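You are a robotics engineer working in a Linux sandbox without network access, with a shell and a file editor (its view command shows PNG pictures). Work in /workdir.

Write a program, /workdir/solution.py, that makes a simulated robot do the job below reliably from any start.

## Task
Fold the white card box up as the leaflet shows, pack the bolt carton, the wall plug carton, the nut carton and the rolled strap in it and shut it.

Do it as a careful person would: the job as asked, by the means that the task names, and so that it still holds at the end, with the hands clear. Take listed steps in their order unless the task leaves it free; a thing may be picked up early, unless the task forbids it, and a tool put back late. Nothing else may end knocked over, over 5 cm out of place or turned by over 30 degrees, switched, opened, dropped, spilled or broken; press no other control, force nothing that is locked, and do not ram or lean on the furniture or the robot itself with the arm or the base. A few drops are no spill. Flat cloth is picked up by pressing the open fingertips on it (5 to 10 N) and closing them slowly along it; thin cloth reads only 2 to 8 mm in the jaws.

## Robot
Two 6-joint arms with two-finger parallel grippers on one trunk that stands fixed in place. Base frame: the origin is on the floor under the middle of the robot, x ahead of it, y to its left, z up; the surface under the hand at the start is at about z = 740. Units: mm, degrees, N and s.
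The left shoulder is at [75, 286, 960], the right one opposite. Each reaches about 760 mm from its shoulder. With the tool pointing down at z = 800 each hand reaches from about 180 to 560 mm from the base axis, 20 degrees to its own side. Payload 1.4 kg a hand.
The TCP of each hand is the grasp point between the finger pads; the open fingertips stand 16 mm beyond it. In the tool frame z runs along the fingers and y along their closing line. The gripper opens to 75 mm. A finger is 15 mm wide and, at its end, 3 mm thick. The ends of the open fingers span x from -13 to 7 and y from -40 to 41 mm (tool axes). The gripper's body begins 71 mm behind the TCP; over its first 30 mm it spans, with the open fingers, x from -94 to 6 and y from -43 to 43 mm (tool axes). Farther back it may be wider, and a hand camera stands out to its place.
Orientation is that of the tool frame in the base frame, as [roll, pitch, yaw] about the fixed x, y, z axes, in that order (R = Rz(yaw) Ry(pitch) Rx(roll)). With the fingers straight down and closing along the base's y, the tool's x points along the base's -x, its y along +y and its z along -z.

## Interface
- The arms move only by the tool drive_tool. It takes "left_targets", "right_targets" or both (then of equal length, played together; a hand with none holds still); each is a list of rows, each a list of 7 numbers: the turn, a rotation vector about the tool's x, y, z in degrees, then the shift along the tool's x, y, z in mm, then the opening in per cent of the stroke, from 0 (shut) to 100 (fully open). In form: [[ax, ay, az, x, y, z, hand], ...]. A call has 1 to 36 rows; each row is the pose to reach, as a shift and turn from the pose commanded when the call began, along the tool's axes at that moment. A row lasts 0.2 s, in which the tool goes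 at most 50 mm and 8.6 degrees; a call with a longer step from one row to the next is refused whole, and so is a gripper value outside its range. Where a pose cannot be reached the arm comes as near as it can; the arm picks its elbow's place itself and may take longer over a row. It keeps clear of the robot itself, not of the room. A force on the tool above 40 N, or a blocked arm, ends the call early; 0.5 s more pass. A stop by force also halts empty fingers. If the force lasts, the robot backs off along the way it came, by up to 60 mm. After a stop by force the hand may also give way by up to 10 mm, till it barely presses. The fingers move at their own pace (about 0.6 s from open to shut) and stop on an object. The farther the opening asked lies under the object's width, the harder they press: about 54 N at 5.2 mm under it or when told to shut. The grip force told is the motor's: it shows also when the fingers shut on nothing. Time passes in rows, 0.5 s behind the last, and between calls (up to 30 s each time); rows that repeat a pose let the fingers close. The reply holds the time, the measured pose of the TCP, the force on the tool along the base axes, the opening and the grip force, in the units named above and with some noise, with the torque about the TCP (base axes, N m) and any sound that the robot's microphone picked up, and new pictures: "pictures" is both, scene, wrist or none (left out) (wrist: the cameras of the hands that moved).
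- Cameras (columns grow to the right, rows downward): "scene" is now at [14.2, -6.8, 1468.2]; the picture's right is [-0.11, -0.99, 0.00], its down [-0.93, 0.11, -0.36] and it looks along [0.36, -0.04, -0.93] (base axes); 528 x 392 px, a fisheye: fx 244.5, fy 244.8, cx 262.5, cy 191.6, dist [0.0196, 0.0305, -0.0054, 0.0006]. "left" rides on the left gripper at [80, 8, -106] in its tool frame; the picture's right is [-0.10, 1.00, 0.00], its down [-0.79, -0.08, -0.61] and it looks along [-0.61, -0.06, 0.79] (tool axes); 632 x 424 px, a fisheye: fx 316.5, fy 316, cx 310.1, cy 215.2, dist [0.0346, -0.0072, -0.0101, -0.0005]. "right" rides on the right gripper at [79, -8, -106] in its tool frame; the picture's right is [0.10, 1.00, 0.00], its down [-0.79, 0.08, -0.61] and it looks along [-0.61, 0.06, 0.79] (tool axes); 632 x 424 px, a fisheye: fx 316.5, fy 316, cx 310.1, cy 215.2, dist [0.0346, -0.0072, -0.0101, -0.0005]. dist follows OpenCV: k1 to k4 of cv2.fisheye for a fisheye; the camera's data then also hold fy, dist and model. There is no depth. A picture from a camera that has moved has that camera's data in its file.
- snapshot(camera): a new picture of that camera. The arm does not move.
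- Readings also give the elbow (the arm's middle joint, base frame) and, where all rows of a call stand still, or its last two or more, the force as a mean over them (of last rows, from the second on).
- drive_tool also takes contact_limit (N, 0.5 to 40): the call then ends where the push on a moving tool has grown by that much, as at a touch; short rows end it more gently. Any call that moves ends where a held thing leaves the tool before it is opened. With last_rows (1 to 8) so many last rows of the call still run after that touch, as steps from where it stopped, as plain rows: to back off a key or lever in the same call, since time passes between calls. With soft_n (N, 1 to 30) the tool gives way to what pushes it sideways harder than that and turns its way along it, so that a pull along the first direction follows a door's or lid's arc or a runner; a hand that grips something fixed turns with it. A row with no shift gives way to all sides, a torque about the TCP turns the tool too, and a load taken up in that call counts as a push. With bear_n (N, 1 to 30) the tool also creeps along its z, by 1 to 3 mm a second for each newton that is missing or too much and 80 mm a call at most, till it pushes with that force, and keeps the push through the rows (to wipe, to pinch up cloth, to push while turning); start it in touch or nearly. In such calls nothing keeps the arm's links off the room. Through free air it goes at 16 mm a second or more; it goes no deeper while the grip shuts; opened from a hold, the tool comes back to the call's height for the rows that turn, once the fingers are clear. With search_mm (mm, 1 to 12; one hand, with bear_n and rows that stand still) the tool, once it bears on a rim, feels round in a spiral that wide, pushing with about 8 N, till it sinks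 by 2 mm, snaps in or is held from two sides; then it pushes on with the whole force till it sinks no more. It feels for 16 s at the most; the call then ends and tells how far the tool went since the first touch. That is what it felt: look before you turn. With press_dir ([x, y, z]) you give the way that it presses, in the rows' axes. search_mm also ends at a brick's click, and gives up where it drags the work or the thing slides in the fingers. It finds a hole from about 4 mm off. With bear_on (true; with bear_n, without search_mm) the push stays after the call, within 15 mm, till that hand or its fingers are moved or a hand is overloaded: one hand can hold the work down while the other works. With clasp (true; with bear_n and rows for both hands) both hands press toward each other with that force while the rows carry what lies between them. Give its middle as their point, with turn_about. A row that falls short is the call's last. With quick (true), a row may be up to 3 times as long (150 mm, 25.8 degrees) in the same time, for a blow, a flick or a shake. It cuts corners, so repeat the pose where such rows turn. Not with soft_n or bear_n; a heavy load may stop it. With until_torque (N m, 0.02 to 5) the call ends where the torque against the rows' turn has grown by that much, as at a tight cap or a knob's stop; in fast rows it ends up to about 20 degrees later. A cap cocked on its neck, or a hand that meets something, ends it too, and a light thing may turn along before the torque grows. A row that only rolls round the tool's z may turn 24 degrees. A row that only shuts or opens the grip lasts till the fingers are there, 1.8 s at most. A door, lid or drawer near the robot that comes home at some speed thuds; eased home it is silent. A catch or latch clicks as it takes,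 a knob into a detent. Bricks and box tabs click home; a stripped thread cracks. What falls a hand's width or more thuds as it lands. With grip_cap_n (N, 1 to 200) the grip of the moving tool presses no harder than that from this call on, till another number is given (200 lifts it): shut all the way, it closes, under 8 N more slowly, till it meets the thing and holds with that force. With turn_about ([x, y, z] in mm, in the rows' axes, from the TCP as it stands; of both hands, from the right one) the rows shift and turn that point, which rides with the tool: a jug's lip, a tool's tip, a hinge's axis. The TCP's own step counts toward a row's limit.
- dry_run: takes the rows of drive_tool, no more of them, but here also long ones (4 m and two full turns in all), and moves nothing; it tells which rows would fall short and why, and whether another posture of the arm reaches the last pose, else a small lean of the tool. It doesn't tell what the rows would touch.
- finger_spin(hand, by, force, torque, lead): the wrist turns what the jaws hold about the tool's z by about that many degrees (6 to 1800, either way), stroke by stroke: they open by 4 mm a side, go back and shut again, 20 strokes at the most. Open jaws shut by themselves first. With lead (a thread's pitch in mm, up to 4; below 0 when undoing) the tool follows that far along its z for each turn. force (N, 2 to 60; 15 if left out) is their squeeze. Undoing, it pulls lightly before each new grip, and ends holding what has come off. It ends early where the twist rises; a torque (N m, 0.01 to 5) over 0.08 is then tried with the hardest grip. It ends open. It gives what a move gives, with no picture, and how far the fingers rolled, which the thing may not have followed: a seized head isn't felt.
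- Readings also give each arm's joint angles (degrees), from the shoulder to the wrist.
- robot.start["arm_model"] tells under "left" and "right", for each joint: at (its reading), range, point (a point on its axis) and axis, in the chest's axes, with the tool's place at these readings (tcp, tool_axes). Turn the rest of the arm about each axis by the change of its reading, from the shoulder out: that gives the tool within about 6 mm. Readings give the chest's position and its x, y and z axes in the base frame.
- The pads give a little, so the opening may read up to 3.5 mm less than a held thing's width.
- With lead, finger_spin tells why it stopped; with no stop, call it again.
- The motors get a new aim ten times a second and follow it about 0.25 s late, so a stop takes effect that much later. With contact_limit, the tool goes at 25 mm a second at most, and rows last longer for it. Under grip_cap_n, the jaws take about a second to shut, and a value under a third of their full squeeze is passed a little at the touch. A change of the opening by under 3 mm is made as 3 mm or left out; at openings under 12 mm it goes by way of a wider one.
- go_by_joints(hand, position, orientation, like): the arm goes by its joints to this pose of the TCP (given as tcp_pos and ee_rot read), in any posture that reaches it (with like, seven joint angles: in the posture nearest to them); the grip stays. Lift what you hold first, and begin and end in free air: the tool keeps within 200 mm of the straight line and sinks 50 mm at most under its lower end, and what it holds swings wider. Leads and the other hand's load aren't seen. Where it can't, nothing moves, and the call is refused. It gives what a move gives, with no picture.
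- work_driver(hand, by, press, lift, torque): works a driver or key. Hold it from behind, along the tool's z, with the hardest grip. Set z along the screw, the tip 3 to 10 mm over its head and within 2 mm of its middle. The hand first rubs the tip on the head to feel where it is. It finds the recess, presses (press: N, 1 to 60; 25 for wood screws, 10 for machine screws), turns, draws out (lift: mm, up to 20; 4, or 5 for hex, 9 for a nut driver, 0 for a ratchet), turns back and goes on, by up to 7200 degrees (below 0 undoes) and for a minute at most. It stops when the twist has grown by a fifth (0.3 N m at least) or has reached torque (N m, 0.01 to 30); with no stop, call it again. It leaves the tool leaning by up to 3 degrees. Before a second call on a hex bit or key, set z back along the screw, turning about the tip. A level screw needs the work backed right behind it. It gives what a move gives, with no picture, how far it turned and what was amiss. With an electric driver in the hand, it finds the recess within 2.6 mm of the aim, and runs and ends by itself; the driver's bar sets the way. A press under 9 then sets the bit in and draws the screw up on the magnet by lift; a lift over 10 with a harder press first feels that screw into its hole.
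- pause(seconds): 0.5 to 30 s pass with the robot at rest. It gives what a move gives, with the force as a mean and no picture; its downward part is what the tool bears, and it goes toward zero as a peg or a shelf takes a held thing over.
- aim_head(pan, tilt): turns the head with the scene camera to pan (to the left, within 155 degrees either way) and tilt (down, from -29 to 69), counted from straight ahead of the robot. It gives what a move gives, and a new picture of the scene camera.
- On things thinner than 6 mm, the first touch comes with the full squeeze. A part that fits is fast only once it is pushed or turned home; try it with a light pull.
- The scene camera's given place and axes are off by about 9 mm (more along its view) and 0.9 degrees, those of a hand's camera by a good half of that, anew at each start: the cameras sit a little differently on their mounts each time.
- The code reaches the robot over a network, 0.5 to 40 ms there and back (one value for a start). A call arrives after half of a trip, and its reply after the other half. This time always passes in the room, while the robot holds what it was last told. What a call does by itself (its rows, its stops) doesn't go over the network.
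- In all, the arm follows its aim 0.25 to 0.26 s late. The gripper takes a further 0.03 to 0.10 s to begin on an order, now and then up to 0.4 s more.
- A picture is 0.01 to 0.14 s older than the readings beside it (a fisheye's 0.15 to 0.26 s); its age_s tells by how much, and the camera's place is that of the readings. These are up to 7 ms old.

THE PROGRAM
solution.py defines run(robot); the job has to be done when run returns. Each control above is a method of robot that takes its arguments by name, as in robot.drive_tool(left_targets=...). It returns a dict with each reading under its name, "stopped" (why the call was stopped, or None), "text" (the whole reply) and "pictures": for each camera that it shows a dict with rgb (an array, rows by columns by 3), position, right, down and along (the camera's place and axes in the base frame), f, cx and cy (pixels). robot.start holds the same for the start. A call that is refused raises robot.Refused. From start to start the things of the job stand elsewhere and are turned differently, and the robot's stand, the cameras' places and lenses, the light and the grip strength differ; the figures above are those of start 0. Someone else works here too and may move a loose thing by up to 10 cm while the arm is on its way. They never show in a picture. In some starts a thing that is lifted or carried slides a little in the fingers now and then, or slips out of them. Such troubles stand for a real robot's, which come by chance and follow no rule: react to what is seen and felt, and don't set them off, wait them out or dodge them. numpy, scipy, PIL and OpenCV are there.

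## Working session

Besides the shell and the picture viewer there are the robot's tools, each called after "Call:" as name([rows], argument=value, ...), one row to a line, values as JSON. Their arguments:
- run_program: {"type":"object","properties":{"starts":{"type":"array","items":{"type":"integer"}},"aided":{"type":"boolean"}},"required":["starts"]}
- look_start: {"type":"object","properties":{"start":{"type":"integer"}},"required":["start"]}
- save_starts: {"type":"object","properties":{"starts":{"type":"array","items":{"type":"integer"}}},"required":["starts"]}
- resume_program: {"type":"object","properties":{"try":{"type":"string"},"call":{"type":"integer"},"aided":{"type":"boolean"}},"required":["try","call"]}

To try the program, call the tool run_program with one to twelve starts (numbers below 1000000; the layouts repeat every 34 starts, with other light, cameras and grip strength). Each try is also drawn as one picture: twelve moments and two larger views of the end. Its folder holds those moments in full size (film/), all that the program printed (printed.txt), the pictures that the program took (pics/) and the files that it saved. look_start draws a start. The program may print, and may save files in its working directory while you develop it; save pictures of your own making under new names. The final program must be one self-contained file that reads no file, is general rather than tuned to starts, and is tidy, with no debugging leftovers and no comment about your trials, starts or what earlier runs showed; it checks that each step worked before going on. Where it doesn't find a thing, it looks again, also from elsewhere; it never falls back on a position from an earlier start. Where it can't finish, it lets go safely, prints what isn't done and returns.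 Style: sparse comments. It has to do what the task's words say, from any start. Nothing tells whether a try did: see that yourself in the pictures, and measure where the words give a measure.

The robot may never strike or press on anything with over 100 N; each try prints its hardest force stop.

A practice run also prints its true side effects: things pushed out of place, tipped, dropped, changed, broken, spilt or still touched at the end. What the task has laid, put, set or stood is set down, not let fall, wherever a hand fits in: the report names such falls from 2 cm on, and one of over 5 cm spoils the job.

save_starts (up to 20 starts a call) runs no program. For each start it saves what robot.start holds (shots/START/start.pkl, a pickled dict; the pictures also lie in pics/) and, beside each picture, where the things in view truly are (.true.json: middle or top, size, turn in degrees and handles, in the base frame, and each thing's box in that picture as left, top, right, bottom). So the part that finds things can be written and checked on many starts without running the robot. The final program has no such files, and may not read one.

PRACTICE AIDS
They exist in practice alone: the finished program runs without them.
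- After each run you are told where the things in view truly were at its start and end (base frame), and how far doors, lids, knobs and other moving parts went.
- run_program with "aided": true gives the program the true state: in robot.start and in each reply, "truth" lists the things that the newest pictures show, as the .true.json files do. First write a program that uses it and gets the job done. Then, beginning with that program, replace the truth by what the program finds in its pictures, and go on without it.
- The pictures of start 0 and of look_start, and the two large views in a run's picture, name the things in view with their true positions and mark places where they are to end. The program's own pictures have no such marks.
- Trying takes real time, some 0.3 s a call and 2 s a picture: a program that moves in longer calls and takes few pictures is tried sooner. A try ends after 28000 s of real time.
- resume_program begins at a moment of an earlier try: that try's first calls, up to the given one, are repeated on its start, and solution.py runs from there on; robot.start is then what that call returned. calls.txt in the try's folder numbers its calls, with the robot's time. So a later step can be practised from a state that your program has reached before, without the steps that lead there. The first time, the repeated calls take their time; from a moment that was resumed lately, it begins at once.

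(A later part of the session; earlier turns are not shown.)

Call:
run_program(starts=[386585,928412,514,517,519,520,527,534,540,542], aided=true)

```text
start 386585: the program ran to its end; ended at 941 s after 433 calls; force stops 0; side effects: none; picture: runs/114_start386585/film.png
truly, at the start (base frame, mm): white card box middle [474.0, 98.0, 741.0], turned 15.0 degrees; bolt carton middle [614.0, -214.0, 763.0], turned -92.0 degrees; white card box inside top [473.0, 99.0, 743.0], turned 15.0 degrees; wall plug carton middle [540.0, -232.0, 763.0], turned -92.0 degrees; nut carton middle [470.0, -179.0, 763.0], turned -92.0 degrees; rolled strap middle [406.0, -252.0, 763.0], turned -92.0 degrees; white card box left side middle [350.0, 64.0, 741.0], turned to 0.0 degrees (shut 90.0, open 0.0); white card box left back ear middle [323.0, 163.0, 741.0], turned to 0.0 degrees (shut 90.0, open 0.0); white card box left front ear middle [378.0, -35.0, 741.0], turned to -0.0 degrees (shut 90.0, open 0.0); fittings board middle [509.0, -211.0, 746.0], turned -92.0 degrees; wax tin middle [420.0, -365.0, 761.0], turned -90.0 degrees; white card box inner wall middle [517.0, -59.0, 741.0], turned to -0.0 degrees (shut 90.0, open 0.0); white card box left lid wing middle [307.0, 264.0, 741.0], turned to 0.0 degrees (shut 90.0, open 0.0); white card box back wall middle [447.0, 197.0, 741.0], turned to -0.0 degrees (shut 90.0, open 0.0); white card box wall top middle [509.0, -31.0, 741.0], turned to -0.0 degrees (shut 90.0, open 0.0); white card box front wall middle [501.0, -2.0, 741.0], turned to -0.0 degrees (shut 90.0, open 0.0)
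truly, at the end (base frame, mm): wax pad middle [380.0, -438.0, 750.0], turned -90.0 degrees; wax tin lid middle [420.0, -510.0, 746.0], turned -90.0 degrees; wax tin middle [420.0, -365.0, 761.0], turned -90.0 degrees; white card box back wall middle [399.0, 241.0, 768.0], turned to 87.7 degrees (shut 90.0, open 0.0); duster middle [620.0, -446.0, 762.0], its own corners [[696.0, -524.0, 741.0], [727.0, -412.0, 743.0], [573.0, -388.0, 741.0], [548.0, -579.0, 741.0]], 28% lying open; white card box left lid wing middle [309.0, 158.0, 772.0], turned to 88.0 degrees (shut 90.0, open 0.0); white card box lid middle [406.0, 171.0, 793.0], turned to 93.7 degrees (shut 90.0, open 0.0); white card box left side middle [305.0, 154.0, 768.0], turned to 89.5 degrees (shut 90.0, open 0.0); fittings board middle [509.0, -211.0, 746.0], turned -92.0 degrees; white card box right side middle [508.0, 174.0, 768.0], turned to 89.5 degrees (shut 90.0, open 0.0)
truly, parts that move: white card box left side turns from 90 (shut) to 0 (open) degrees: 0 at the start, 0 to 135.3 on the way, 89.5 at the end; white card box left back ear turns from 90 (shut) to 0 (open) degrees: 0 at the start, -1.8 to 151.6 on the way, 89.6 at the end; white card box left front ear turns from 90 (shut) to 0 (open) degrees: -0 at the start, -1.8 to 151.8 on the way, 89.6 at the end; white card box inner wall turns from 90 (shut) to 0 (open) degrees: -0 at the start, -1.6 to 109.2 on the way, 92.8 at the end; white card box left lid wing turns from 90 (shut) to 0 (open) degrees: 0 at the start, 0 to 144.7 on the way, 88 at the end; white card box back wall turns from 90 (shut) to 0 (open) degrees: -0 at the start, -1.2 to 90.5 on the way, 87.7 at the end; white card box wall top turns from 90 (shut) to 0 (open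) degrees: -0 at the start, -0.1 to 97 on the way, 86.4 at the end; white card box front wall turns from 90 (shut) to 0 (open) degrees: -0 at the start, -4.4 to 90.4 on the way, 89.5 at the end
all steps done

start 928412: the program ran to its end; ended at 889 s after 411 calls; force stops 0; side effects: none; picture: runs/114_start928412/film.png
truly, at the start (base frame, mm): white card box middle [430.0, 139.0, 741.0], turned 2.0 degrees; bolt carton middle [522.0, -155.0, 763.0], turned 106.0 degrees; white card box inside top [430.0, 141.0, 743.0], turned 2.0 degrees; wall plug carton middle [586.0, -115.0, 763.0], turned 106.0 degrees; nut carton middle [669.0, -143.0, 763.0], turned 106.0 degrees; rolled strap middle [707.0, -54.0, 763.0], turned 106.0 degrees; white card box left side middle [302.0, 134.0, 741.0], turned to -0.0 degrees (shut 90.0, open 0.0); white card box left front ear middle [306.0, 31.0, 741.0], turned to -0.0 degrees (shut 90.0, open 0.0); white card box left back ear middle [298.0, 236.0, 741.0], turned to 0.0 degrees (shut 90.0, open 0.0); wax pad middle [380.0, -388.0, 750.0], turned -90.0 degrees; wax tin lid middle [420.0, -460.0, 746.0], turned -90.0 degrees; white card box front wall middle [434.0, 36.0, 741.0], turned to -0.0 degrees (shut 90.0, open 0.0); white card box back wall middle [426.0, 242.0, 741.0], turned to -0.0 degrees (shut 90.0, open 0.0); white card box wall top middle [436.0, 6.0, 741.0], turned to -0.0 degrees (shut 90.0, open 0.0); white card box inner wall middle [437.0, -23.0, 741.0], turned to -0.0 degrees (shut 90.0, open 0.0); wax tin middle [420.0, -315.0, 761.0], turned -90.0 degrees
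truly, at the end (base frame, mm): wax tin lid middle [420.0, -460.0, 746.0], turned -90.0 degrees; wax pad middle [380.0, -388.0, 750.0], turned -90.0 degrees; wax tin middle [420.0, -315.0, 761.0], turned -90.0 degrees; white card box back wall middle [397.0, 257.0, 768.0], turned to 87.9 degrees (shut 90.0, open 0.0); duster middle [620.0, -396.0, 762.0], its own corners [[696.0, -474.0, 741.0], [727.0, -362.0, 743.0], [573.0, -338.0, 741.0], [548.0, -529.0, 741.0]], 28% lying open; white card box left lid wing middle [308.0, 173.0, 771.0], turned to 88.0 degrees (shut 90.0, open 0.0); white card box lid middle [405.0, 187.0, 792.0], turned to 94.3 degrees (shut 90.0, open 0.0); white card box left side middle [305.0, 168.0, 768.0], turned to 89.6 degrees (shut 90.0, open 0.0); white card box right side middle [507.0, 192.0, 768.0], turned to 89.6 degrees (shut 90.0, open 0.0)
truly, parts that move: white card box left side turns from 90 (shut) to 0 (open) degrees: -0 at the start, -0 to 138.3 on the way, 89.6 at the end; white card box left front ear turns from 90 (shut) to 0 (open) degrees: -0 at the start, -7.5 to 152.2 on the way, 89.6 at the end; white card box left back ear turns from 90 (shut) to 0 (open) degrees: 0 at the start, -7.5 to 151.8 on the way, 89.9 at the end; white card box front wall turns from 90 (shut) to 0 (open) degrees: -0 at the start, -4.1 to 90.5 on the way, 89.5 at the end; white card box back wall turns from 90 (shut) to 0 (open) degrees: -0 at the start, -1.3 to 90.5 on the way, 87.9 at the end; white card box wall top turns from 90 (shut) to 0 (open) degrees: -0 at the start, -0.2 to 97 on the way, 86.1 at the end; white card box inner wall turns from 90 (shut) to 0 (open) degrees: -0 at the start, -0.1 to 109.8 on the way, 93.1 at the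 end; white card box lid flap turns from 90 (shut) to 0 (open) degrees: 0 at the start, -11.2 to 102.9 on the way, 85.5 at the end
all steps done

start 514: the program ran to its end; ended at 927 s after 423 calls; force stops 0; side effects: none; picture: runs/114_start514/film.png
truly, at the start (base frame, mm): white card box middle [415.0, 117.0, 741.0], turned 2.0 degrees; bolt carton middle [552.0, -265.0, 763.0], turned -107.0 degrees; white card box inside top [414.0, 119.0, 743.0], turned 2.0 degrees; wall plug carton middle [476.0, -264.0, 763.0], turned -107.0 degrees; nut carton middle [422.0, -195.0, 763.0], turned -107.0 degrees; rolled strap middle [342.0, -250.0, 763.0], turned -107.0 degrees; fittings board middle [451.0, -235.0, 746.0], turned -107.0 degrees; white card box left front ear middle [291.0, 9.0, 741.0], turned to -0.0 degrees (shut 90.0, open 0.0); white card box left side middle [287.0, 112.0, 741.0], turned to 0.0 degrees (shut 90.0, open 0.0); white card box inner wall middle [422.0, -45.0, 741.0], turned to -0.0 degrees (shut 90.0, open 0.0); wax tin middle [370.0, -415.0, 761.0], turned -90.0 degrees; white card box front wall middle [419.0, 14.0, 741.0], turned to -0.0 degrees (shut 90.0, open 0.0); white card box left back ear middle [282.0, 214.0, 741.0], turned to 0.0 degrees (shut 90.0, open 0.0); white card box wall top middle [420.0, -16.0, 741.0], turned to -0.0 degrees (shut 90.0, open 0.0); white card box back wall middle [410.0, 221.0, 741.0], turned to -0.0 degrees (shut 90.0, open 0.0); wax pad middle [330.0, -488.0, 750.0], turned -90.0 degrees
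truly, at the end (base frame, mm): wax pad middle [330.0, -488.0, 750.0], turned -90.0 degrees; wax tin lid middle [370.0, -560.0, 746.0], turned -90.0 degrees; wax tin middle [370.0, -415.0, 761.0], turned -90.0 degrees; white card box back wall middle [393.0, 248.0, 768.0], turned to 89.6 degrees (shut 90.0, open 0.0); duster middle [570.0, -496.0, 762.0], its own corners [[646.0, -574.0, 741.0], [677.0, -462.0, 743.0], [523.0, -438.0, 741.0], [498.0, -629.0, 741.0]], 28% lying open; fittings board middle [451.0, -235.0, 746.0], turned -107.0 degrees; white card box left lid wing middle [304.0, 164.0, 772.0], turned to 88.0 degrees (shut 90.0, open 0.0); white card box lid middle [401.0, 177.0, 792.0], turned to 92.3 degrees (shut 90.0, open 0.0); white card box left side middle [300.0, 161.0, 768.0], turned to 89.5 degrees (shut 90.0, open 0.0); white card box right side middle [503.0, 182.0, 768.0], turned to 89.5 degrees (shut 90.0, open 0.0)
truly, parts that move: white card box left front ear turns from 90 (shut) to 0 (open) degrees: -0 at the start, -10.9 to 151.8 on the way, 89.6 at the end; white card box left side turns from 90 (shut) to 0 (open) degrees: 0 at the start, 0 to 139.9 on the way, 89.5 at the end; white card box inner wall turns from 90 (shut) to 0 (open) degrees: -0 at the start, -0.1 to 109.3 on the way, 94.6 at the end; white card box front wall turns from 90 (shut) to 0 (open) degrees: -0 at the start, -4.4 to 90.5 on the way, 89.5 at the end; white card box left back ear turns from 90 (shut) to 0 (open) degrees: 0 at the start, -10.9 to 151.9 on the way, 91.8 at the end; white card box wall top turns from 90 (shut) to 0 (open) degrees: -0 at the start, -0.1 to 97.1 on the way, 84.6 at the end; white card box back wall turns from 90 (shut) to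 0 (open) degrees: -0 at the start, -1.3 to 90.5 on the way, 89.6 at the end; white card box lid flap turns from 90 (shut) to 0 (open) degrees: 0 at the start, -11.9 to 105.7 on the way, 87.8 at the end
all steps done

start 517: the program ran to its end; ended at 842 s after 383 calls; force stops 0; side effects: none; picture: runs/114_start517/film.png
truly, at the start (base frame, mm): white card box middle [402.0, 169.0, 741.0], turned -14.0 degrees; bolt carton middle [536.0, -152.0, 763.0], turned -93.0 degrees; white card box inside top [402.0, 171.0, 743.0], turned -14.0 degrees; wall plug carton middle [462.0, -168.0, 763.0], turned -93.0 degrees; nut carton middle [393.0, -114.0, 763.0], turned -93.0 degrees; rolled strap middle [328.0, -185.0, 763.0], turned -93.0 degrees; white card box left front ear middle [252.0, 102.0, 741.0], turned to -0.0 degrees (shut 90.0, open 0.0); white card box front wall middle [376.0, 69.0, 741.0], turned to -0.0 degrees (shut 90.0, open 0.0); white card box wall top middle [368.0, 40.0, 741.0], turned to -0.0 degrees (shut 90.0, open 0.0); white card box inner wall middle [361.0, 12.0, 741.0], turned to -0.0 degrees (shut 90.0, open 0.0); white card box left side middle [277.0, 201.0, 741.0], turned to -0.0 degrees (shut 90.0, open 0.0); wax pad middle [330.0, -438.0, 750.0], turned -90.0 degrees; wax tin lid middle [370.0, -510.0, 746.0], turned -90.0 degrees; wax tin middle [370.0, -365.0, 761.0], turned -90.0 degrees; white card box right front ear middle [500.0, 38.0, 741.0], turned to -0.0 degrees (shut 90.0, open 0.0); white card box left back ear middle [303.0, 301.0, 741.0], turned to 0.0 degrees (shut 90.0, open 0.0)
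truly, at the end (base frame, mm): wax tin lid middle [370.0, -510.0, 746.0], turned -90.0 degrees; wax pad middle [330.0, -438.0, 750.0], turned -90.0 degrees; wax tin middle [370.0, -365.0, 761.0], turned -90.0 degrees; duster middle [570.0, -446.0, 762.0], its own corners [[646.0, -524.0, 741.0], [677.0, -412.0, 743.0], [523.0, -388.0, 741.0], [498.0, -579.0, 741.0]], 28% lying open; white card box back wall middle [395.0, 249.0, 768.0], turned to 88.6 degrees (shut 90.0, open 0.0); white card box lid middle [403.0, 179.0, 793.0], turned to 92.5 degrees (shut 90.0, open 0.0); white card box left lid wing middle [307.0, 165.0, 773.0], turned to 88.0 degrees (shut 90.0, open 0.0); white card box left side middle [303.0, 161.0, 768.0], turned to 89.4 degrees (shut 90.0, open 0.0); white card box right side middle [505.0, 184.0, 768.0], turned to 89.4 degrees (shut 90.0, open 0.0); fittings board middle [431.0, -146.0, 746.0], turned -93.0 degrees
truly, parts that move: white card box left front ear turns from 90 (shut) to 0 (open) degrees: -0 at the start, -12.6 to 151.7 on the way, 89.6 at the end; white card box front wall turns from 90 (shut) to 0 (open) degrees: -0 at the start, -5 to 90.5 on the way, 89.5 at the end; white card box wall top turns from 90 (shut) to 0 (open) degrees: -0 at the start, -0.1 to 97.5 on the way, 86.6 at the end; white card box inner wall turns from 90 (shut) to 0 (open) degrees: -0 at the start, -0 to 109.6 on the way, 92.6 at the end; white card box left side turns from 90 (shut) to 0 (open) degrees: -0 at the start, -0 to 140.7 on the way, 89.4 at the end; white card box right front ear turns from 90 (shut) to 0 (open) degrees: -0 at the start, -19 to 151.5 on the way, 89.6 at the end; white card box left back ear turns from 90 (shut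) to 0 (open) degrees: 0 at the start, -12.6 to 151.6 on the way, 90 at the end; white card box left lid wing turns from 90 (shut) to 0 (open) degrees: 0 at the start, 0 to 145.3 on the way, 88 at the end
all steps done

start 519: the program ran to its end; ended at 926 s after 430 calls; force stops 0; side effects: none; picture: runs/114_start519/film.png
truly, at the start (base frame, mm): white card box middle [438.0, 267.0, 741.0], turned 6.0 degrees; bolt carton middle [363.0, -94.0, 763.0], turned 102.0 degrees; white card box inside top [438.0, 269.0, 743.0], turned 6.0 degrees; wall plug carton middle [430.0, -59.0, 763.0], turned 102.0 degrees; nut carton middle [511.0, -93.0, 763.0], turned 102.0 degrees; rolled strap middle [555.0, -7.0, 763.0], turned 102.0 degrees; wax tin lid middle [370.0, -410.0, 746.0], turned -90.0 degrees; wax pad middle [330.0, -338.0, 750.0], turned -90.0 degrees; white card box left side middle [311.0, 253.0, 741.0], turned to 0.0 degrees (shut 90.0, open 0.0); white card box left front ear middle [322.0, 151.0, 741.0], turned to -0.0 degrees (shut 90.0, open 0.0); white card box left back ear middle [300.0, 355.0, 741.0], turned to 0.0 degrees (shut 90.0, open 0.0); wax tin middle [370.0, -265.0, 761.0], turned -90.0 degrees; white card box front wall middle [450.0, 164.0, 741.0], turned to -0.0 degrees (shut 90.0, open 0.0); white card box wall top middle [453.0, 135.0, 741.0], turned to -0.0 degrees (shut 90.0, open 0.0); white card box back wall middle [427.0, 370.0, 741.0], turned to -0.0 degrees (shut 90.0, open 0.0); white card box inner wall middle [456.0, 106.0, 741.0], turned to -0.0 degrees (shut 90.0, open 0.0)
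truly, at the end (base frame, mm): wax tin lid middle [370.0, -410.0, 746.0], turned -90.0 degrees; wax pad middle [330.0, -338.0, 750.0], turned -90.0 degrees; wax tin middle [370.0, -265.0, 761.0], turned -90.0 degrees; white card box back wall middle [390.0, 253.0, 768.0], turned to 88.3 degrees (shut 90.0, open 0.0); duster middle [570.0, -346.0, 762.0], its own corners [[646.0, -424.0, 741.0], [677.0, -311.0, 743.0], [523.0, -288.0, 741.0], [499.0, -478.0, 741.0]], 28% lying open; white card box left lid wing middle [301.0, 169.0, 774.0], turned to 88.0 degrees (shut 90.0, open 0.0); white card box lid middle [398.0, 183.0, 794.0], turned to 92.1 degrees (shut 90.0, open 0.0); white card box left side middle [298.0, 165.0, 768.0], turned to 89.3 degrees (shut 90.0, open 0.0); white card box right side middle [500.0, 188.0, 768.0], turned to 89.3 degrees (shut 90.0, open 0.0)
truly, parts that move: white card box left side turns from 90 (shut) to 0 (open) degrees: 0 at the start, 0 to 138.6 on the way, 89.3 at the end; white card box left front ear turns from 90 (shut) to 0 (open) degrees: -0 at the start, -8.1 to 151.4 on the way, 89.6 at the end; white card box left back ear turns from 90 (shut) to 0 (open) degrees: 0 at the start, -8.1 to 152.5 on the way, 90.1 at the end; white card box front wall turns from 90 (shut) to 0 (open) degrees: -0 at the start, -3.6 to 90.5 on the way, 89.5 at the end; white card box wall top turns from 90 (shut) to 0 (open) degrees: -0 at the start, -0.1 to 96.9 on the way, 85.9 at the end; white card box back wall turns from 90 (shut) to 0 (open) degrees: -0 at the start, -1.3 to 90.5 on the way, 88.3 at the end; white card box inner wall turns from 90 (shut) to 0 (open) degrees: -0 at the start, -1.6 to 110 on the way, 93.3 at the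 end; white card box left lid wing turns from 90 (shut) to 0 (open) degrees: 0 at the start, -0.9 to 144.6 on the way, 88 at the end
all steps done

start 520: the program ran to its end; ended at 966 s after 452 calls; force stops 0; side effects: none; picture: runs/114_start520/film.png
truly, at the start (base frame, mm): white card box middle [343.0, 126.0, 741.0], turned 8.0 degrees; bolt carton middle [501.0, -151.0, 763.0], turned -82.0 degrees; white card box inside top [342.0, 127.0, 743.0], turned 8.0 degrees; wall plug carton middle [431.0, -182.0, 763.0], turned -82.0 degrees; nut carton middle [353.0, -143.0, 763.0], turned -82.0 degrees; rolled strap middle [303.0, -226.0, 763.0], turned -82.0 degrees; white card box left front ear middle [231.0, 6.0, 741.0], turned to -0.0 degrees (shut 90.0, open 0.0); wax tin middle [320.0, -365.0, 761.0], turned -90.0 degrees; white card box front wall middle [357.0, 24.0, 741.0], turned to -0.0 degrees (shut 90.0, open 0.0); white card box left side middle [216.0, 107.0, 741.0], turned to -0.0 degrees (shut 90.0, open 0.0); white card box wall top middle [362.0, -6.0, 741.0], turned to -0.0 degrees (shut 90.0, open 0.0); fittings board middle [397.0, -167.0, 746.0], turned -82.0 degrees; white card box inner wall middle [366.0, -35.0, 741.0], turned to -0.0 degrees (shut 90.0, open 0.0); wax pad middle [280.0, -438.0, 750.0], turned -90.0 degrees; white card box left back ear middle [201.0, 209.0, 741.0], turned to 0.0 degrees (shut 90.0, open 0.0); white card box back wall middle [328.0, 228.0, 741.0], turned to -0.0 degrees (shut 90.0, open 0.0)
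truly, at the end (base frame, mm): wax tin lid middle [320.0, -510.0, 746.0], turned -90.0 degrees; wax pad middle [280.0, -438.0, 750.0], turned -90.0 degrees; wax tin middle [320.0, -365.0, 761.0], turned -90.0 degrees; duster middle [520.0, -446.0, 762.0], its own corners [[596.0, -524.0, 741.0], [627.0, -412.0, 743.0], [473.0, -388.0, 741.0], [448.0, -579.0, 741.0]], 28% lying open; white card box back wall middle [402.0, 242.0, 768.0], turned to 89.0 degrees (shut 90.0, open 0.0); white card box left lid wing middle [312.0, 159.0, 772.0], turned to 88.0 degrees (shut 90.0, open 0.0); white card box lid middle [409.0, 171.0, 792.0], turned to 92.8 degrees (shut 90.0, open 0.0); white card box left side middle [308.0, 156.0, 768.0], turned to 89.5 degrees (shut 90.0, open 0.0); fittings board middle [397.0, -167.0, 746.0], turned -82.0 degrees; white card box right side middle [511.0, 175.0, 768.0], turned to 89.5 degrees (shut 90.0, open 0.0)
truly, parts that move: white card box left front ear turns from 90 (shut) to 0 (open) degrees: -0 at the start, -6.1 to 151.2 on the way, 89.6 at the end; white card box front wall turns from 90 (shut) to 0 (open) degrees: -0 at the start, -2.9 to 90.5 on the way, 89.5 at the end; white card box left side turns from 90 (shut) to 0 (open) degrees: -0 at the start, -0 to 137.6 on the way, 89.5 at the end; white card box wall top turns from 90 (shut) to 0 (open) degrees: -0 at the start, -0.3 to 97 on the way, 84.9 at the end; white card box inner wall turns from 90 (shut) to 0 (open) degrees: -0 at the start, -0 to 110.2 on the way, 94.3 at the end; white card box left back ear turns from 90 (shut) to 0 (open) degrees: 0 at the start, -6.1 to 152.1 on the way, 90.8 at the end; white card box back wall turns from 90 (shut) to 0 (open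) degrees: -0 at the start, -1.4 to 90.5 on the way, 89 at the end; white card box lid flap turns from 90 (shut) to 0 (open) degrees: 0 at the start, -12 to 109.7 on the way, 87.3 at the end
all steps done

start 527: the program ran to its end; ended at 973 s after 457 calls; force stops 0; side effects: none; picture: runs/114_start527/film.png
truly, at the start (base frame, mm): white card box middle [378.0, 173.0, 741.0], turned 0.0 degrees; bolt carton middle [559.0, -213.0, 763.0], turned -97.0 degrees; white card box inside top [378.0, 175.0, 743.0], turned 0.0 degrees; wall plug carton middle [484.0, -224.0, 763.0], turned -97.0 degrees; nut carton middle [418.0, -166.0, 763.0], turned -97.0 degrees; rolled strap middle [349.0, -234.0, 763.0], turned -97.0 degrees; white card box front wall middle [379.0, 70.0, 741.0], turned to -0.0 degrees (shut 90.0, open 0.0); white card box wall top middle [379.0, 40.0, 741.0], turned to -0.0 degrees (shut 90.0, open 0.0); white card box left front ear middle [251.0, 69.0, 741.0], turned to -0.0 degrees (shut 90.0, open 0.0); white card box inner wall middle [379.0, 11.0, 741.0], turned to -0.0 degrees (shut 90.0, open 0.0); white card box left side middle [250.0, 172.0, 741.0], turned to -0.0 degrees (shut 90.0, open 0.0); wax pad middle [330.0, -438.0, 750.0], turned -90.0 degrees; wax tin lid middle [370.0, -510.0, 746.0], turned -90.0 degrees; white card box right front ear middle [507.0, 72.0, 741.0], turned to -0.0 degrees (shut 90.0, open 0.0); wax tin middle [370.0, -365.0, 761.0], turned -90.0 degrees; white card box right side middle [506.0, 174.0, 741.0], turned to 0.0 degrees (shut 90.0, open 0.0)
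truly, at the end (base frame, mm): wax tin lid middle [370.0, -510.0, 746.0], turned -90.0 degrees; wax pad middle [330.0, -438.0, 750.0], turned -90.0 degrees; wax tin middle [370.0, -365.0, 761.0], turned -90.0 degrees; duster middle [570.0, -446.0, 762.0], its own corners [[646.0, -524.0, 741.0], [677.0, -412.0, 743.0], [523.0, -388.0, 741.0], [498.0, -579.0, 741.0]], 28% lying open; white card box back wall middle [406.0, 257.0, 768.0], turned to 88.4 degrees (shut 90.0, open 0.0); white card box left lid wing middle [318.0, 171.0, 773.0], turned to 88.0 degrees (shut 90.0, open 0.0); white card box lid middle [415.0, 186.0, 794.0], turned to 92.2 degrees (shut 90.0, open 0.0); fittings board middle [454.0, -200.0, 746.0], turned -97.0 degrees; white card box left side middle [314.0, 168.0, 768.0], turned to 89.3 degrees (shut 90.0, open 0.0); white card box right side middle [517.0, 192.0, 768.0], turned to 89.3 degrees (shut 90.0, open 0.0)
truly, parts that move: white card box front wall turns from 90 (shut) to 0 (open) degrees: -0 at the start, -4.6 to 90.5 on the way, 89.5 at the end; white card box wall top turns from 90 (shut) to 0 (open) degrees: -0 at the start, -0.1 to 97.3 on the way, 85.2 at the end; white card box left front ear turns from 90 (shut) to 0 (open) degrees: -0 at the start, -16 to 152 on the way, 89.6 at the end; white card box inner wall turns from 90 (shut) to 0 (open) degrees: -0 at the start, -1.6 to 109.5 on the way, 94 at the end; white card box left side turns from 90 (shut) to 0 (open) degrees: -0 at the start, -0 to 142.2 on the way, 89.3 at the end; white card box right front ear turns from 90 (shut) to 0 (open) degrees: -0 at the start, -14 to 151.6 on the way, 89.6 at the end; white card box right side turns from 90 (shut) to 0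 (open) degrees: 0 at the start, 0 to 141.4 on the way, 89.3 at the end; white card box lid flap turns from 90 (shut) to 0 (open) degrees: 0 at the start, -13.8 to 104.1 on the way, 87.7 at the end
all steps done

start 534: the program ran to its end; ended at 945 s after 440 calls; force stops 0; side effects: none; picture: runs/114_start534/film.png
truly, at the start (base frame, mm): white card box middle [392.0, 106.0, 741.0], turned 4.0 degrees; bolt carton middle [538.0, -228.0, 763.0], turned -98.0 degrees; white card box inside top [392.0, 108.0, 743.0], turned 4.0 degrees; wall plug carton middle [463.0, -238.0, 763.0], turned -98.0 degrees; nut carton middle [398.0, -179.0, 763.0], turned -98.0 degrees; rolled strap middle [327.0, -245.0, 763.0], turned -98.0 degrees; white card box left front ear middle [271.0, -5.0, 741.0], turned to -0.0 degrees (shut 90.0, open 0.0); fittings board middle [434.0, -214.0, 746.0], turned -98.0 degrees; white card box left side middle [264.0, 97.0, 741.0], turned to 0.0 degrees (shut 90.0, open 0.0); white card box front wall middle [398.0, 3.0, 741.0], turned to -0.0 degrees (shut 90.0, open 0.0); white card box wall top middle [400.0, -27.0, 741.0], turned to -0.0 degrees (shut 90.0, open 0.0); white card box left back ear middle [257.0, 200.0, 741.0], turned to 0.0 degrees (shut 90.0, open 0.0); white card box inner wall middle [402.0, -56.0, 741.0], turned to -0.0 degrees (shut 90.0, open 0.0); wax tin middle [320.0, -415.0, 761.0], turned -90.0 degrees; white card box back wall middle [385.0, 209.0, 741.0], turned to -0.0 degrees (shut 90.0, open 0.0); white card box right front ear middle [526.0, 12.0, 741.0], turned to -0.0 degrees (shut 90.0, open 0.0)
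truly, at the end (base frame, mm): wax pad middle [280.0, -488.0, 750.0], turned -90.0 degrees; wax tin lid middle [320.0, -560.0, 746.0], turned -90.0 degrees; wax tin middle [320.0, -415.0, 761.0], turned -90.0 degrees; duster middle [520.0, -496.0, 762.0], its own corners [[596.0, -574.0, 741.0], [627.0, -462.0, 743.0], [473.0, -438.0, 741.0], [448.0, -629.0, 741.0]], 28% lying open; white card box back wall middle [400.0, 247.0, 768.0], turned to 88.8 degrees (shut 90.0, open 0.0); fittings board middle [434.0, -214.0, 746.0], turned -98.0 degrees; white card box left lid wing middle [311.0, 163.0, 773.0], turned to 88.0 degrees (shut 90.0, open 0.0); white card box lid middle [408.0, 176.0, 793.0], turned to 92.2 degrees (shut 90.0, open 0.0); white card box left side middle [307.0, 159.0, 768.0], turned to 89.4 degrees (shut 90.0, open 0.0); white card box right side middle [510.0, 181.0, 768.0], turned to 89.4 degrees (shut 90.0, open 0.0)
truly, parts that move: white card box left front ear turns from 90 (shut) to 0 (open) degrees: -0 at the start, -11.5 to 151.1 on the way, 89.6 at the end; white card box left side turns from 90 (shut) to 0 (open) degrees: 0 at the start, 0 to 140.2 on the way, 89.4 at the end; white card box front wall turns from 90 (shut) to 0 (open) degrees: -0 at the start, -3.3 to 90.6 on the way, 89.5 at the end; white card box wall top turns from 90 (shut) to 0 (open) degrees: -0 at the start, -0.3 to 93.5 on the way, 82.8 at the end; white card box left back ear turns from 90 (shut) to 0 (open) degrees: 0 at the start, -11.4 to 152.3 on the way, 91.1 at the end; white card box inner wall turns from 90 (shut) to 0 (open) degrees: -0 at the start, -0 to 109.3 on the way, 96.3 at the end; white card box back wall turns from 90 (shut) to 0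 (open) degrees: -0 at the start, -1.3 to 90.5 on the way, 88.8 at the end; white card box right front ear turns from 90 (shut) to 0 (open) degrees: -0 at the start, -12.9 to 151.8 on the way, 89.6 at the end
all steps done

start 540: the program ran to its end; ended at 2431 s after 1036 calls; force stops 0; side effects: none; picture: runs/114_start540/film.png
truly, at the start (base frame, mm): white card box middle [336.0, 129.0, 741.0], turned 0.0 degrees; bolt carton middle [488.0, -203.0, 763.0], turned -98.0 degrees; white card box inside top [336.0, 131.0, 743.0], turned 0.0 degrees; wall plug carton middle [413.0, -212.0, 763.0], turned -98.0 degrees; nut carton middle [349.0, -152.0, 763.0], turned -98.0 degrees; rolled strap middle [277.0, -218.0, 763.0], turned -98.0 degrees; fittings board middle [384.0, -187.0, 746.0], turned -98.0 degrees; white card box front wall middle [335.0, 26.0, 741.0], turned to -0.0 degrees (shut 90.0, open 0.0); white card box wall top middle [335.0, -4.0, 741.0], turned to -0.0 degrees (shut 90.0, open 0.0); white card box left side middle [208.0, 131.0, 741.0], turned to -0.0 degrees (shut 90.0, open 0.0); white card box left front ear middle [207.0, 28.0, 741.0], turned to -0.0 degrees (shut 90.0, open 0.0); wax tin middle [320.0, -365.0, 761.0], turned -90.0 degrees; white card box inner wall middle [335.0, -33.0, 741.0], turned to -0.0 degrees (shut 90.0, open 0.0); white card box back wall middle [337.0, 233.0, 741.0], turned to -0.0 degrees (shut 90.0, open 0.0); white card box right side middle [464.0, 128.0, 741.0], turned to 0.0 degrees (shut 90.0, open 0.0); white card box right front ear middle [463.0, 26.0, 741.0], turned to -0.0 degrees (shut 90.0, open 0.0)
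truly, at the end (base frame, mm): white card box middle [356.0, 246.0, 741.0], turned 10.0 degrees; bolt carton middle [488.0, -203.0, 763.0], turned -98.0 degrees; white card box inside top [356.0, 248.0, 743.0], turned 10.0 degrees; wall plug carton middle [413.0, -212.0, 763.0], turned -98.0 degrees; nut carton middle [349.0, -152.0, 763.0], turned -98.0 degrees; rolled strap middle [277.0, -218.0, 763.0], turned -98.0 degrees; wax tin lid middle [320.0, -510.0, 746.0], turned -90.0 degrees; white card box lid flap middle [306.0, 536.0, 742.0], turned to 0.0 degrees (shut 90.0, open 0.0); wax pad middle [280.0, -438.0, 750.0], turned -90.0 degrees; white card box lid middle [322.0, 444.0, 741.0], turned to -0.0 degrees (shut 90.0, open 0.0); white card box left lid wing middle [206.0, 427.0, 742.0], turned to 0.0 degrees (shut 90.0, open 0.0); wax tin middle [320.0, -365.0, 761.0], turned -90.0 degrees; white card box right lid wing middle [437.0, 468.0, 742.0], turned to 0.1 degrees (shut 90.0, open 0.0); white card box back wall middle [339.0, 348.0, 741.0], turned to 0.0 degrees (shut 90.0, open 0.0); white card box left back ear middle [272.0, 307.0, 768.0], turned to 86.2 degrees (shut 90.0, open 0.0); duster middle [520.0, -446.0, 762.0], its own corners [[596.0, -524.0, 741.0], [627.0, -412.0, 743.0], [473.0, -388.0, 741.0], [448.0, -579.0, 741.0]], 28% lying open
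truly, parts that move: white card box front wall turns from 90 (shut) to 0 (open) degrees: -0 at the start, -4.2 to 90.5 on the way, 89.5 at the end; white card box wall top turns from 90 (shut) to 0 (open) degrees: -0 at the start, -0.1 to 96.9 on the way, 93.2 at the end; white card box left side turns from 90 (shut) to 0 (open) degrees: -0 at the start, -0 to 140 on the way, 89.8 at the end; white card box left front ear turns from 90 (shut) to 0 (open) degrees: -0 at the start, -11.1 to 151.6 on the way, 89.6 at the end; white card box inner wall turns from 90 (shut) to 0 (open) degrees: -0 at the start, -0 to 109.5 on the way, 86 at the end; white card box back wall turns from 90 (shut) to 0 (open) degrees: -0 at the start, -1.4 to 0.4 on the way, 0 at the end; white card box right side turns from 90 (shut) to 0 (open) degrees: 0 at the start, 0 to 141.9 on the way, 89.8 at the end; white card box right front ear turns from 90 (shut) to 0 (open) degrees: -0 at the start, -15.2 to 151.2 on the way, 89.6 at the end
FAILED in fold_front Failed("the inner wall's tabs have not clicked home")
FAILED in fold_front Failed("the inner wall's tabs have not clicked home")
FAILED in fold_front Failed("the inner wall's tabs have not clicked home")
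FAILED in fold_front Failed("the inner wall's tabs have not clicked home")
FAILED in fold_front Failed("the inner wall's tabs have not clicked home")
FAILED in fold_front Failed("the inner wall's tabs have not clicked home")
Stopped: the inner wall's tabs have not clicked home. Not done: the front wall, the back wall, the lid's wings, the lid's flap, crowd, packing, shutting the lid, sliding the box in from the bench's edge.

start 542: the program ran to its end; ended at 979 s after 454 calls; force stops 0; side effects: none; picture: runs/114_start542/film.png
truly, at the start (base frame, mm): white card box middle [397.0, 108.0, 741.0], turned 3.0 degrees; bolt carton middle [400.0, -248.0, 763.0], turned 90.0 degrees; white card box inside top [397.0, 110.0, 743.0], turned 3.0 degrees; wall plug carton middle [473.0, -228.0, 763.0], turned 90.0 degrees; nut carton middle [545.0, -278.0, 763.0], turned 90.0 degrees; rolled strap middle [606.0, -203.0, 763.0], turned 90.0 degrees; white card box left front ear middle [274.0, -1.0, 741.0], turned to -0.0 degrees (shut 90.0, open 0.0); white card box left side middle [269.0, 102.0, 741.0], turned to 0.0 degrees (shut 90.0, open 0.0); white card box front wall middle [402.0, 5.0, 741.0], turned to -0.0 degrees (shut 90.0, open 0.0); white card box wall top middle [403.0, -25.0, 741.0], turned to -0.0 degrees (shut 90.0, open 0.0); white card box left back ear middle [264.0, 204.0, 741.0], turned to 0.0 degrees (shut 90.0, open 0.0); wax tin middle [320.0, -415.0, 761.0], turned -90.0 degrees; white card box inner wall middle [405.0, -54.0, 741.0], turned to -0.0 degrees (shut 90.0, open 0.0); fittings board middle [505.0, -248.0, 746.0], turned 90.0 degrees; white card box back wall middle [392.0, 211.0, 741.0], turned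 to -0.0 degrees (shut 90.0, open 0.0); wax pad middle [280.0, -488.0, 750.0], turned -90.0 degrees
truly, at the end (base frame, mm): wax pad middle [280.0, -488.0, 750.0], turned -90.0 degrees; wax tin lid middle [320.0, -560.0, 746.0], turned -90.0 degrees; wax tin middle [320.0, -415.0, 761.0], turned -90.0 degrees; duster middle [520.0, -496.0, 762.0], its own corners [[596.0, -574.0, 741.0], [627.0, -462.0, 743.0], [473.0, -438.0, 741.0], [448.0, -629.0, 741.0]], 28% lying open; white card box back wall middle [403.0, 240.0, 768.0], turned to 88.7 degrees (shut 90.0, open 0.0); white card box left lid wing middle [313.0, 157.0, 772.0], turned to 88.0 degrees (shut 90.0, open 0.0); white card box lid middle [410.0, 169.0, 793.0], turned to 92.9 degrees (shut 90.0, open 0.0); white card box left side middle [309.0, 153.0, 768.0], turned to 89.5 degrees (shut 90.0, open 0.0); fittings board middle [505.0, -248.0, 746.0], turned 90.0 degrees; fittings box leaflet middle [615.0, 274.0, 883.0], turned -97.0 degrees; white card box right side middle [512.0, 172.0, 768.0], turned to 89.5 degrees (shut 90.0, open 0.0)
truly, parts that move: white card box left front ear turns from 90 (shut) to 0 (open) degrees: -0 at the start, -10.8 to 151.7 on the way, 89.6 at the end; white card box left side turns from 90 (shut) to 0 (open) degrees: 0 at the start, 0 to 139.9 on the way, 89.5 at the end; white card box front wall turns from 90 (shut) to 0 (open) degrees: -0 at the start, -5.2 to 90.5 on the way, 89.5 at the end; white card box wall top turns from 90 (shut) to 0 (open) degrees: -0 at the start, -0.1 to 94 on the way, 83.7 at the end; white card box left back ear turns from 90 (shut) to 0 (open) degrees: 0 at the start, -10.8 to 152.6 on the way, 90.8 at the end; white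 card box inner wall turns from 90 (shut) to 0 (open) degrees: -0 at the start, -1.6 to 109.2 on the way, 95.5 at the end; white card box back wall turns from 90 (shut) to 0 (open) degrees: -0 at the start, -1.4 to 90.5 on the way, 88.7 at the end; white card box lid flap turns from 90 (shut) to 0 (open) degrees: 0 at the start, -12.5 to 114 on the way, 87.1 at the end
all steps done
```

```bash
cd /workdir; ls runs | tail -15; wc -l src/*.py; grep -n -i "click\|heard" runs/114_start540/notes.txt | head -40 | cut -c1-220
```

```text
113_start828430
113_start871230
113_start926313
113_start928412
113_start966516
114_start386585
114_start514
114_start517
114_start519
114_start520
114_start527
114_start534
114_start540
114_start542
114_start928412
  147 src/a_base.py
  133 src/b_model.py
  188 src/c_arm.py
  409 src/d_sight.py
  229 src/e_job.py
  947 src/f_steps.py
 2053 total
68:[230]   !! grip<lock_tabs<roll heard: click, click
92:[350] FAILED Failed("the inner wall's tabs have not clicked home") 
116:[483] FAILED Failed("the inner wall's tabs have not clicked home") 
138:[615] FAILED Failed("the inner wall's tabs have not clicked home") 
160:[747] FAILED Failed("the inner wall's tabs have not clicked home") 
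182:[879] FAILED Failed("the inner wall's tabs have not clicked home") 
219:[1023] FAILED Failed("the inner wall's tabs have not clicked home") 
```

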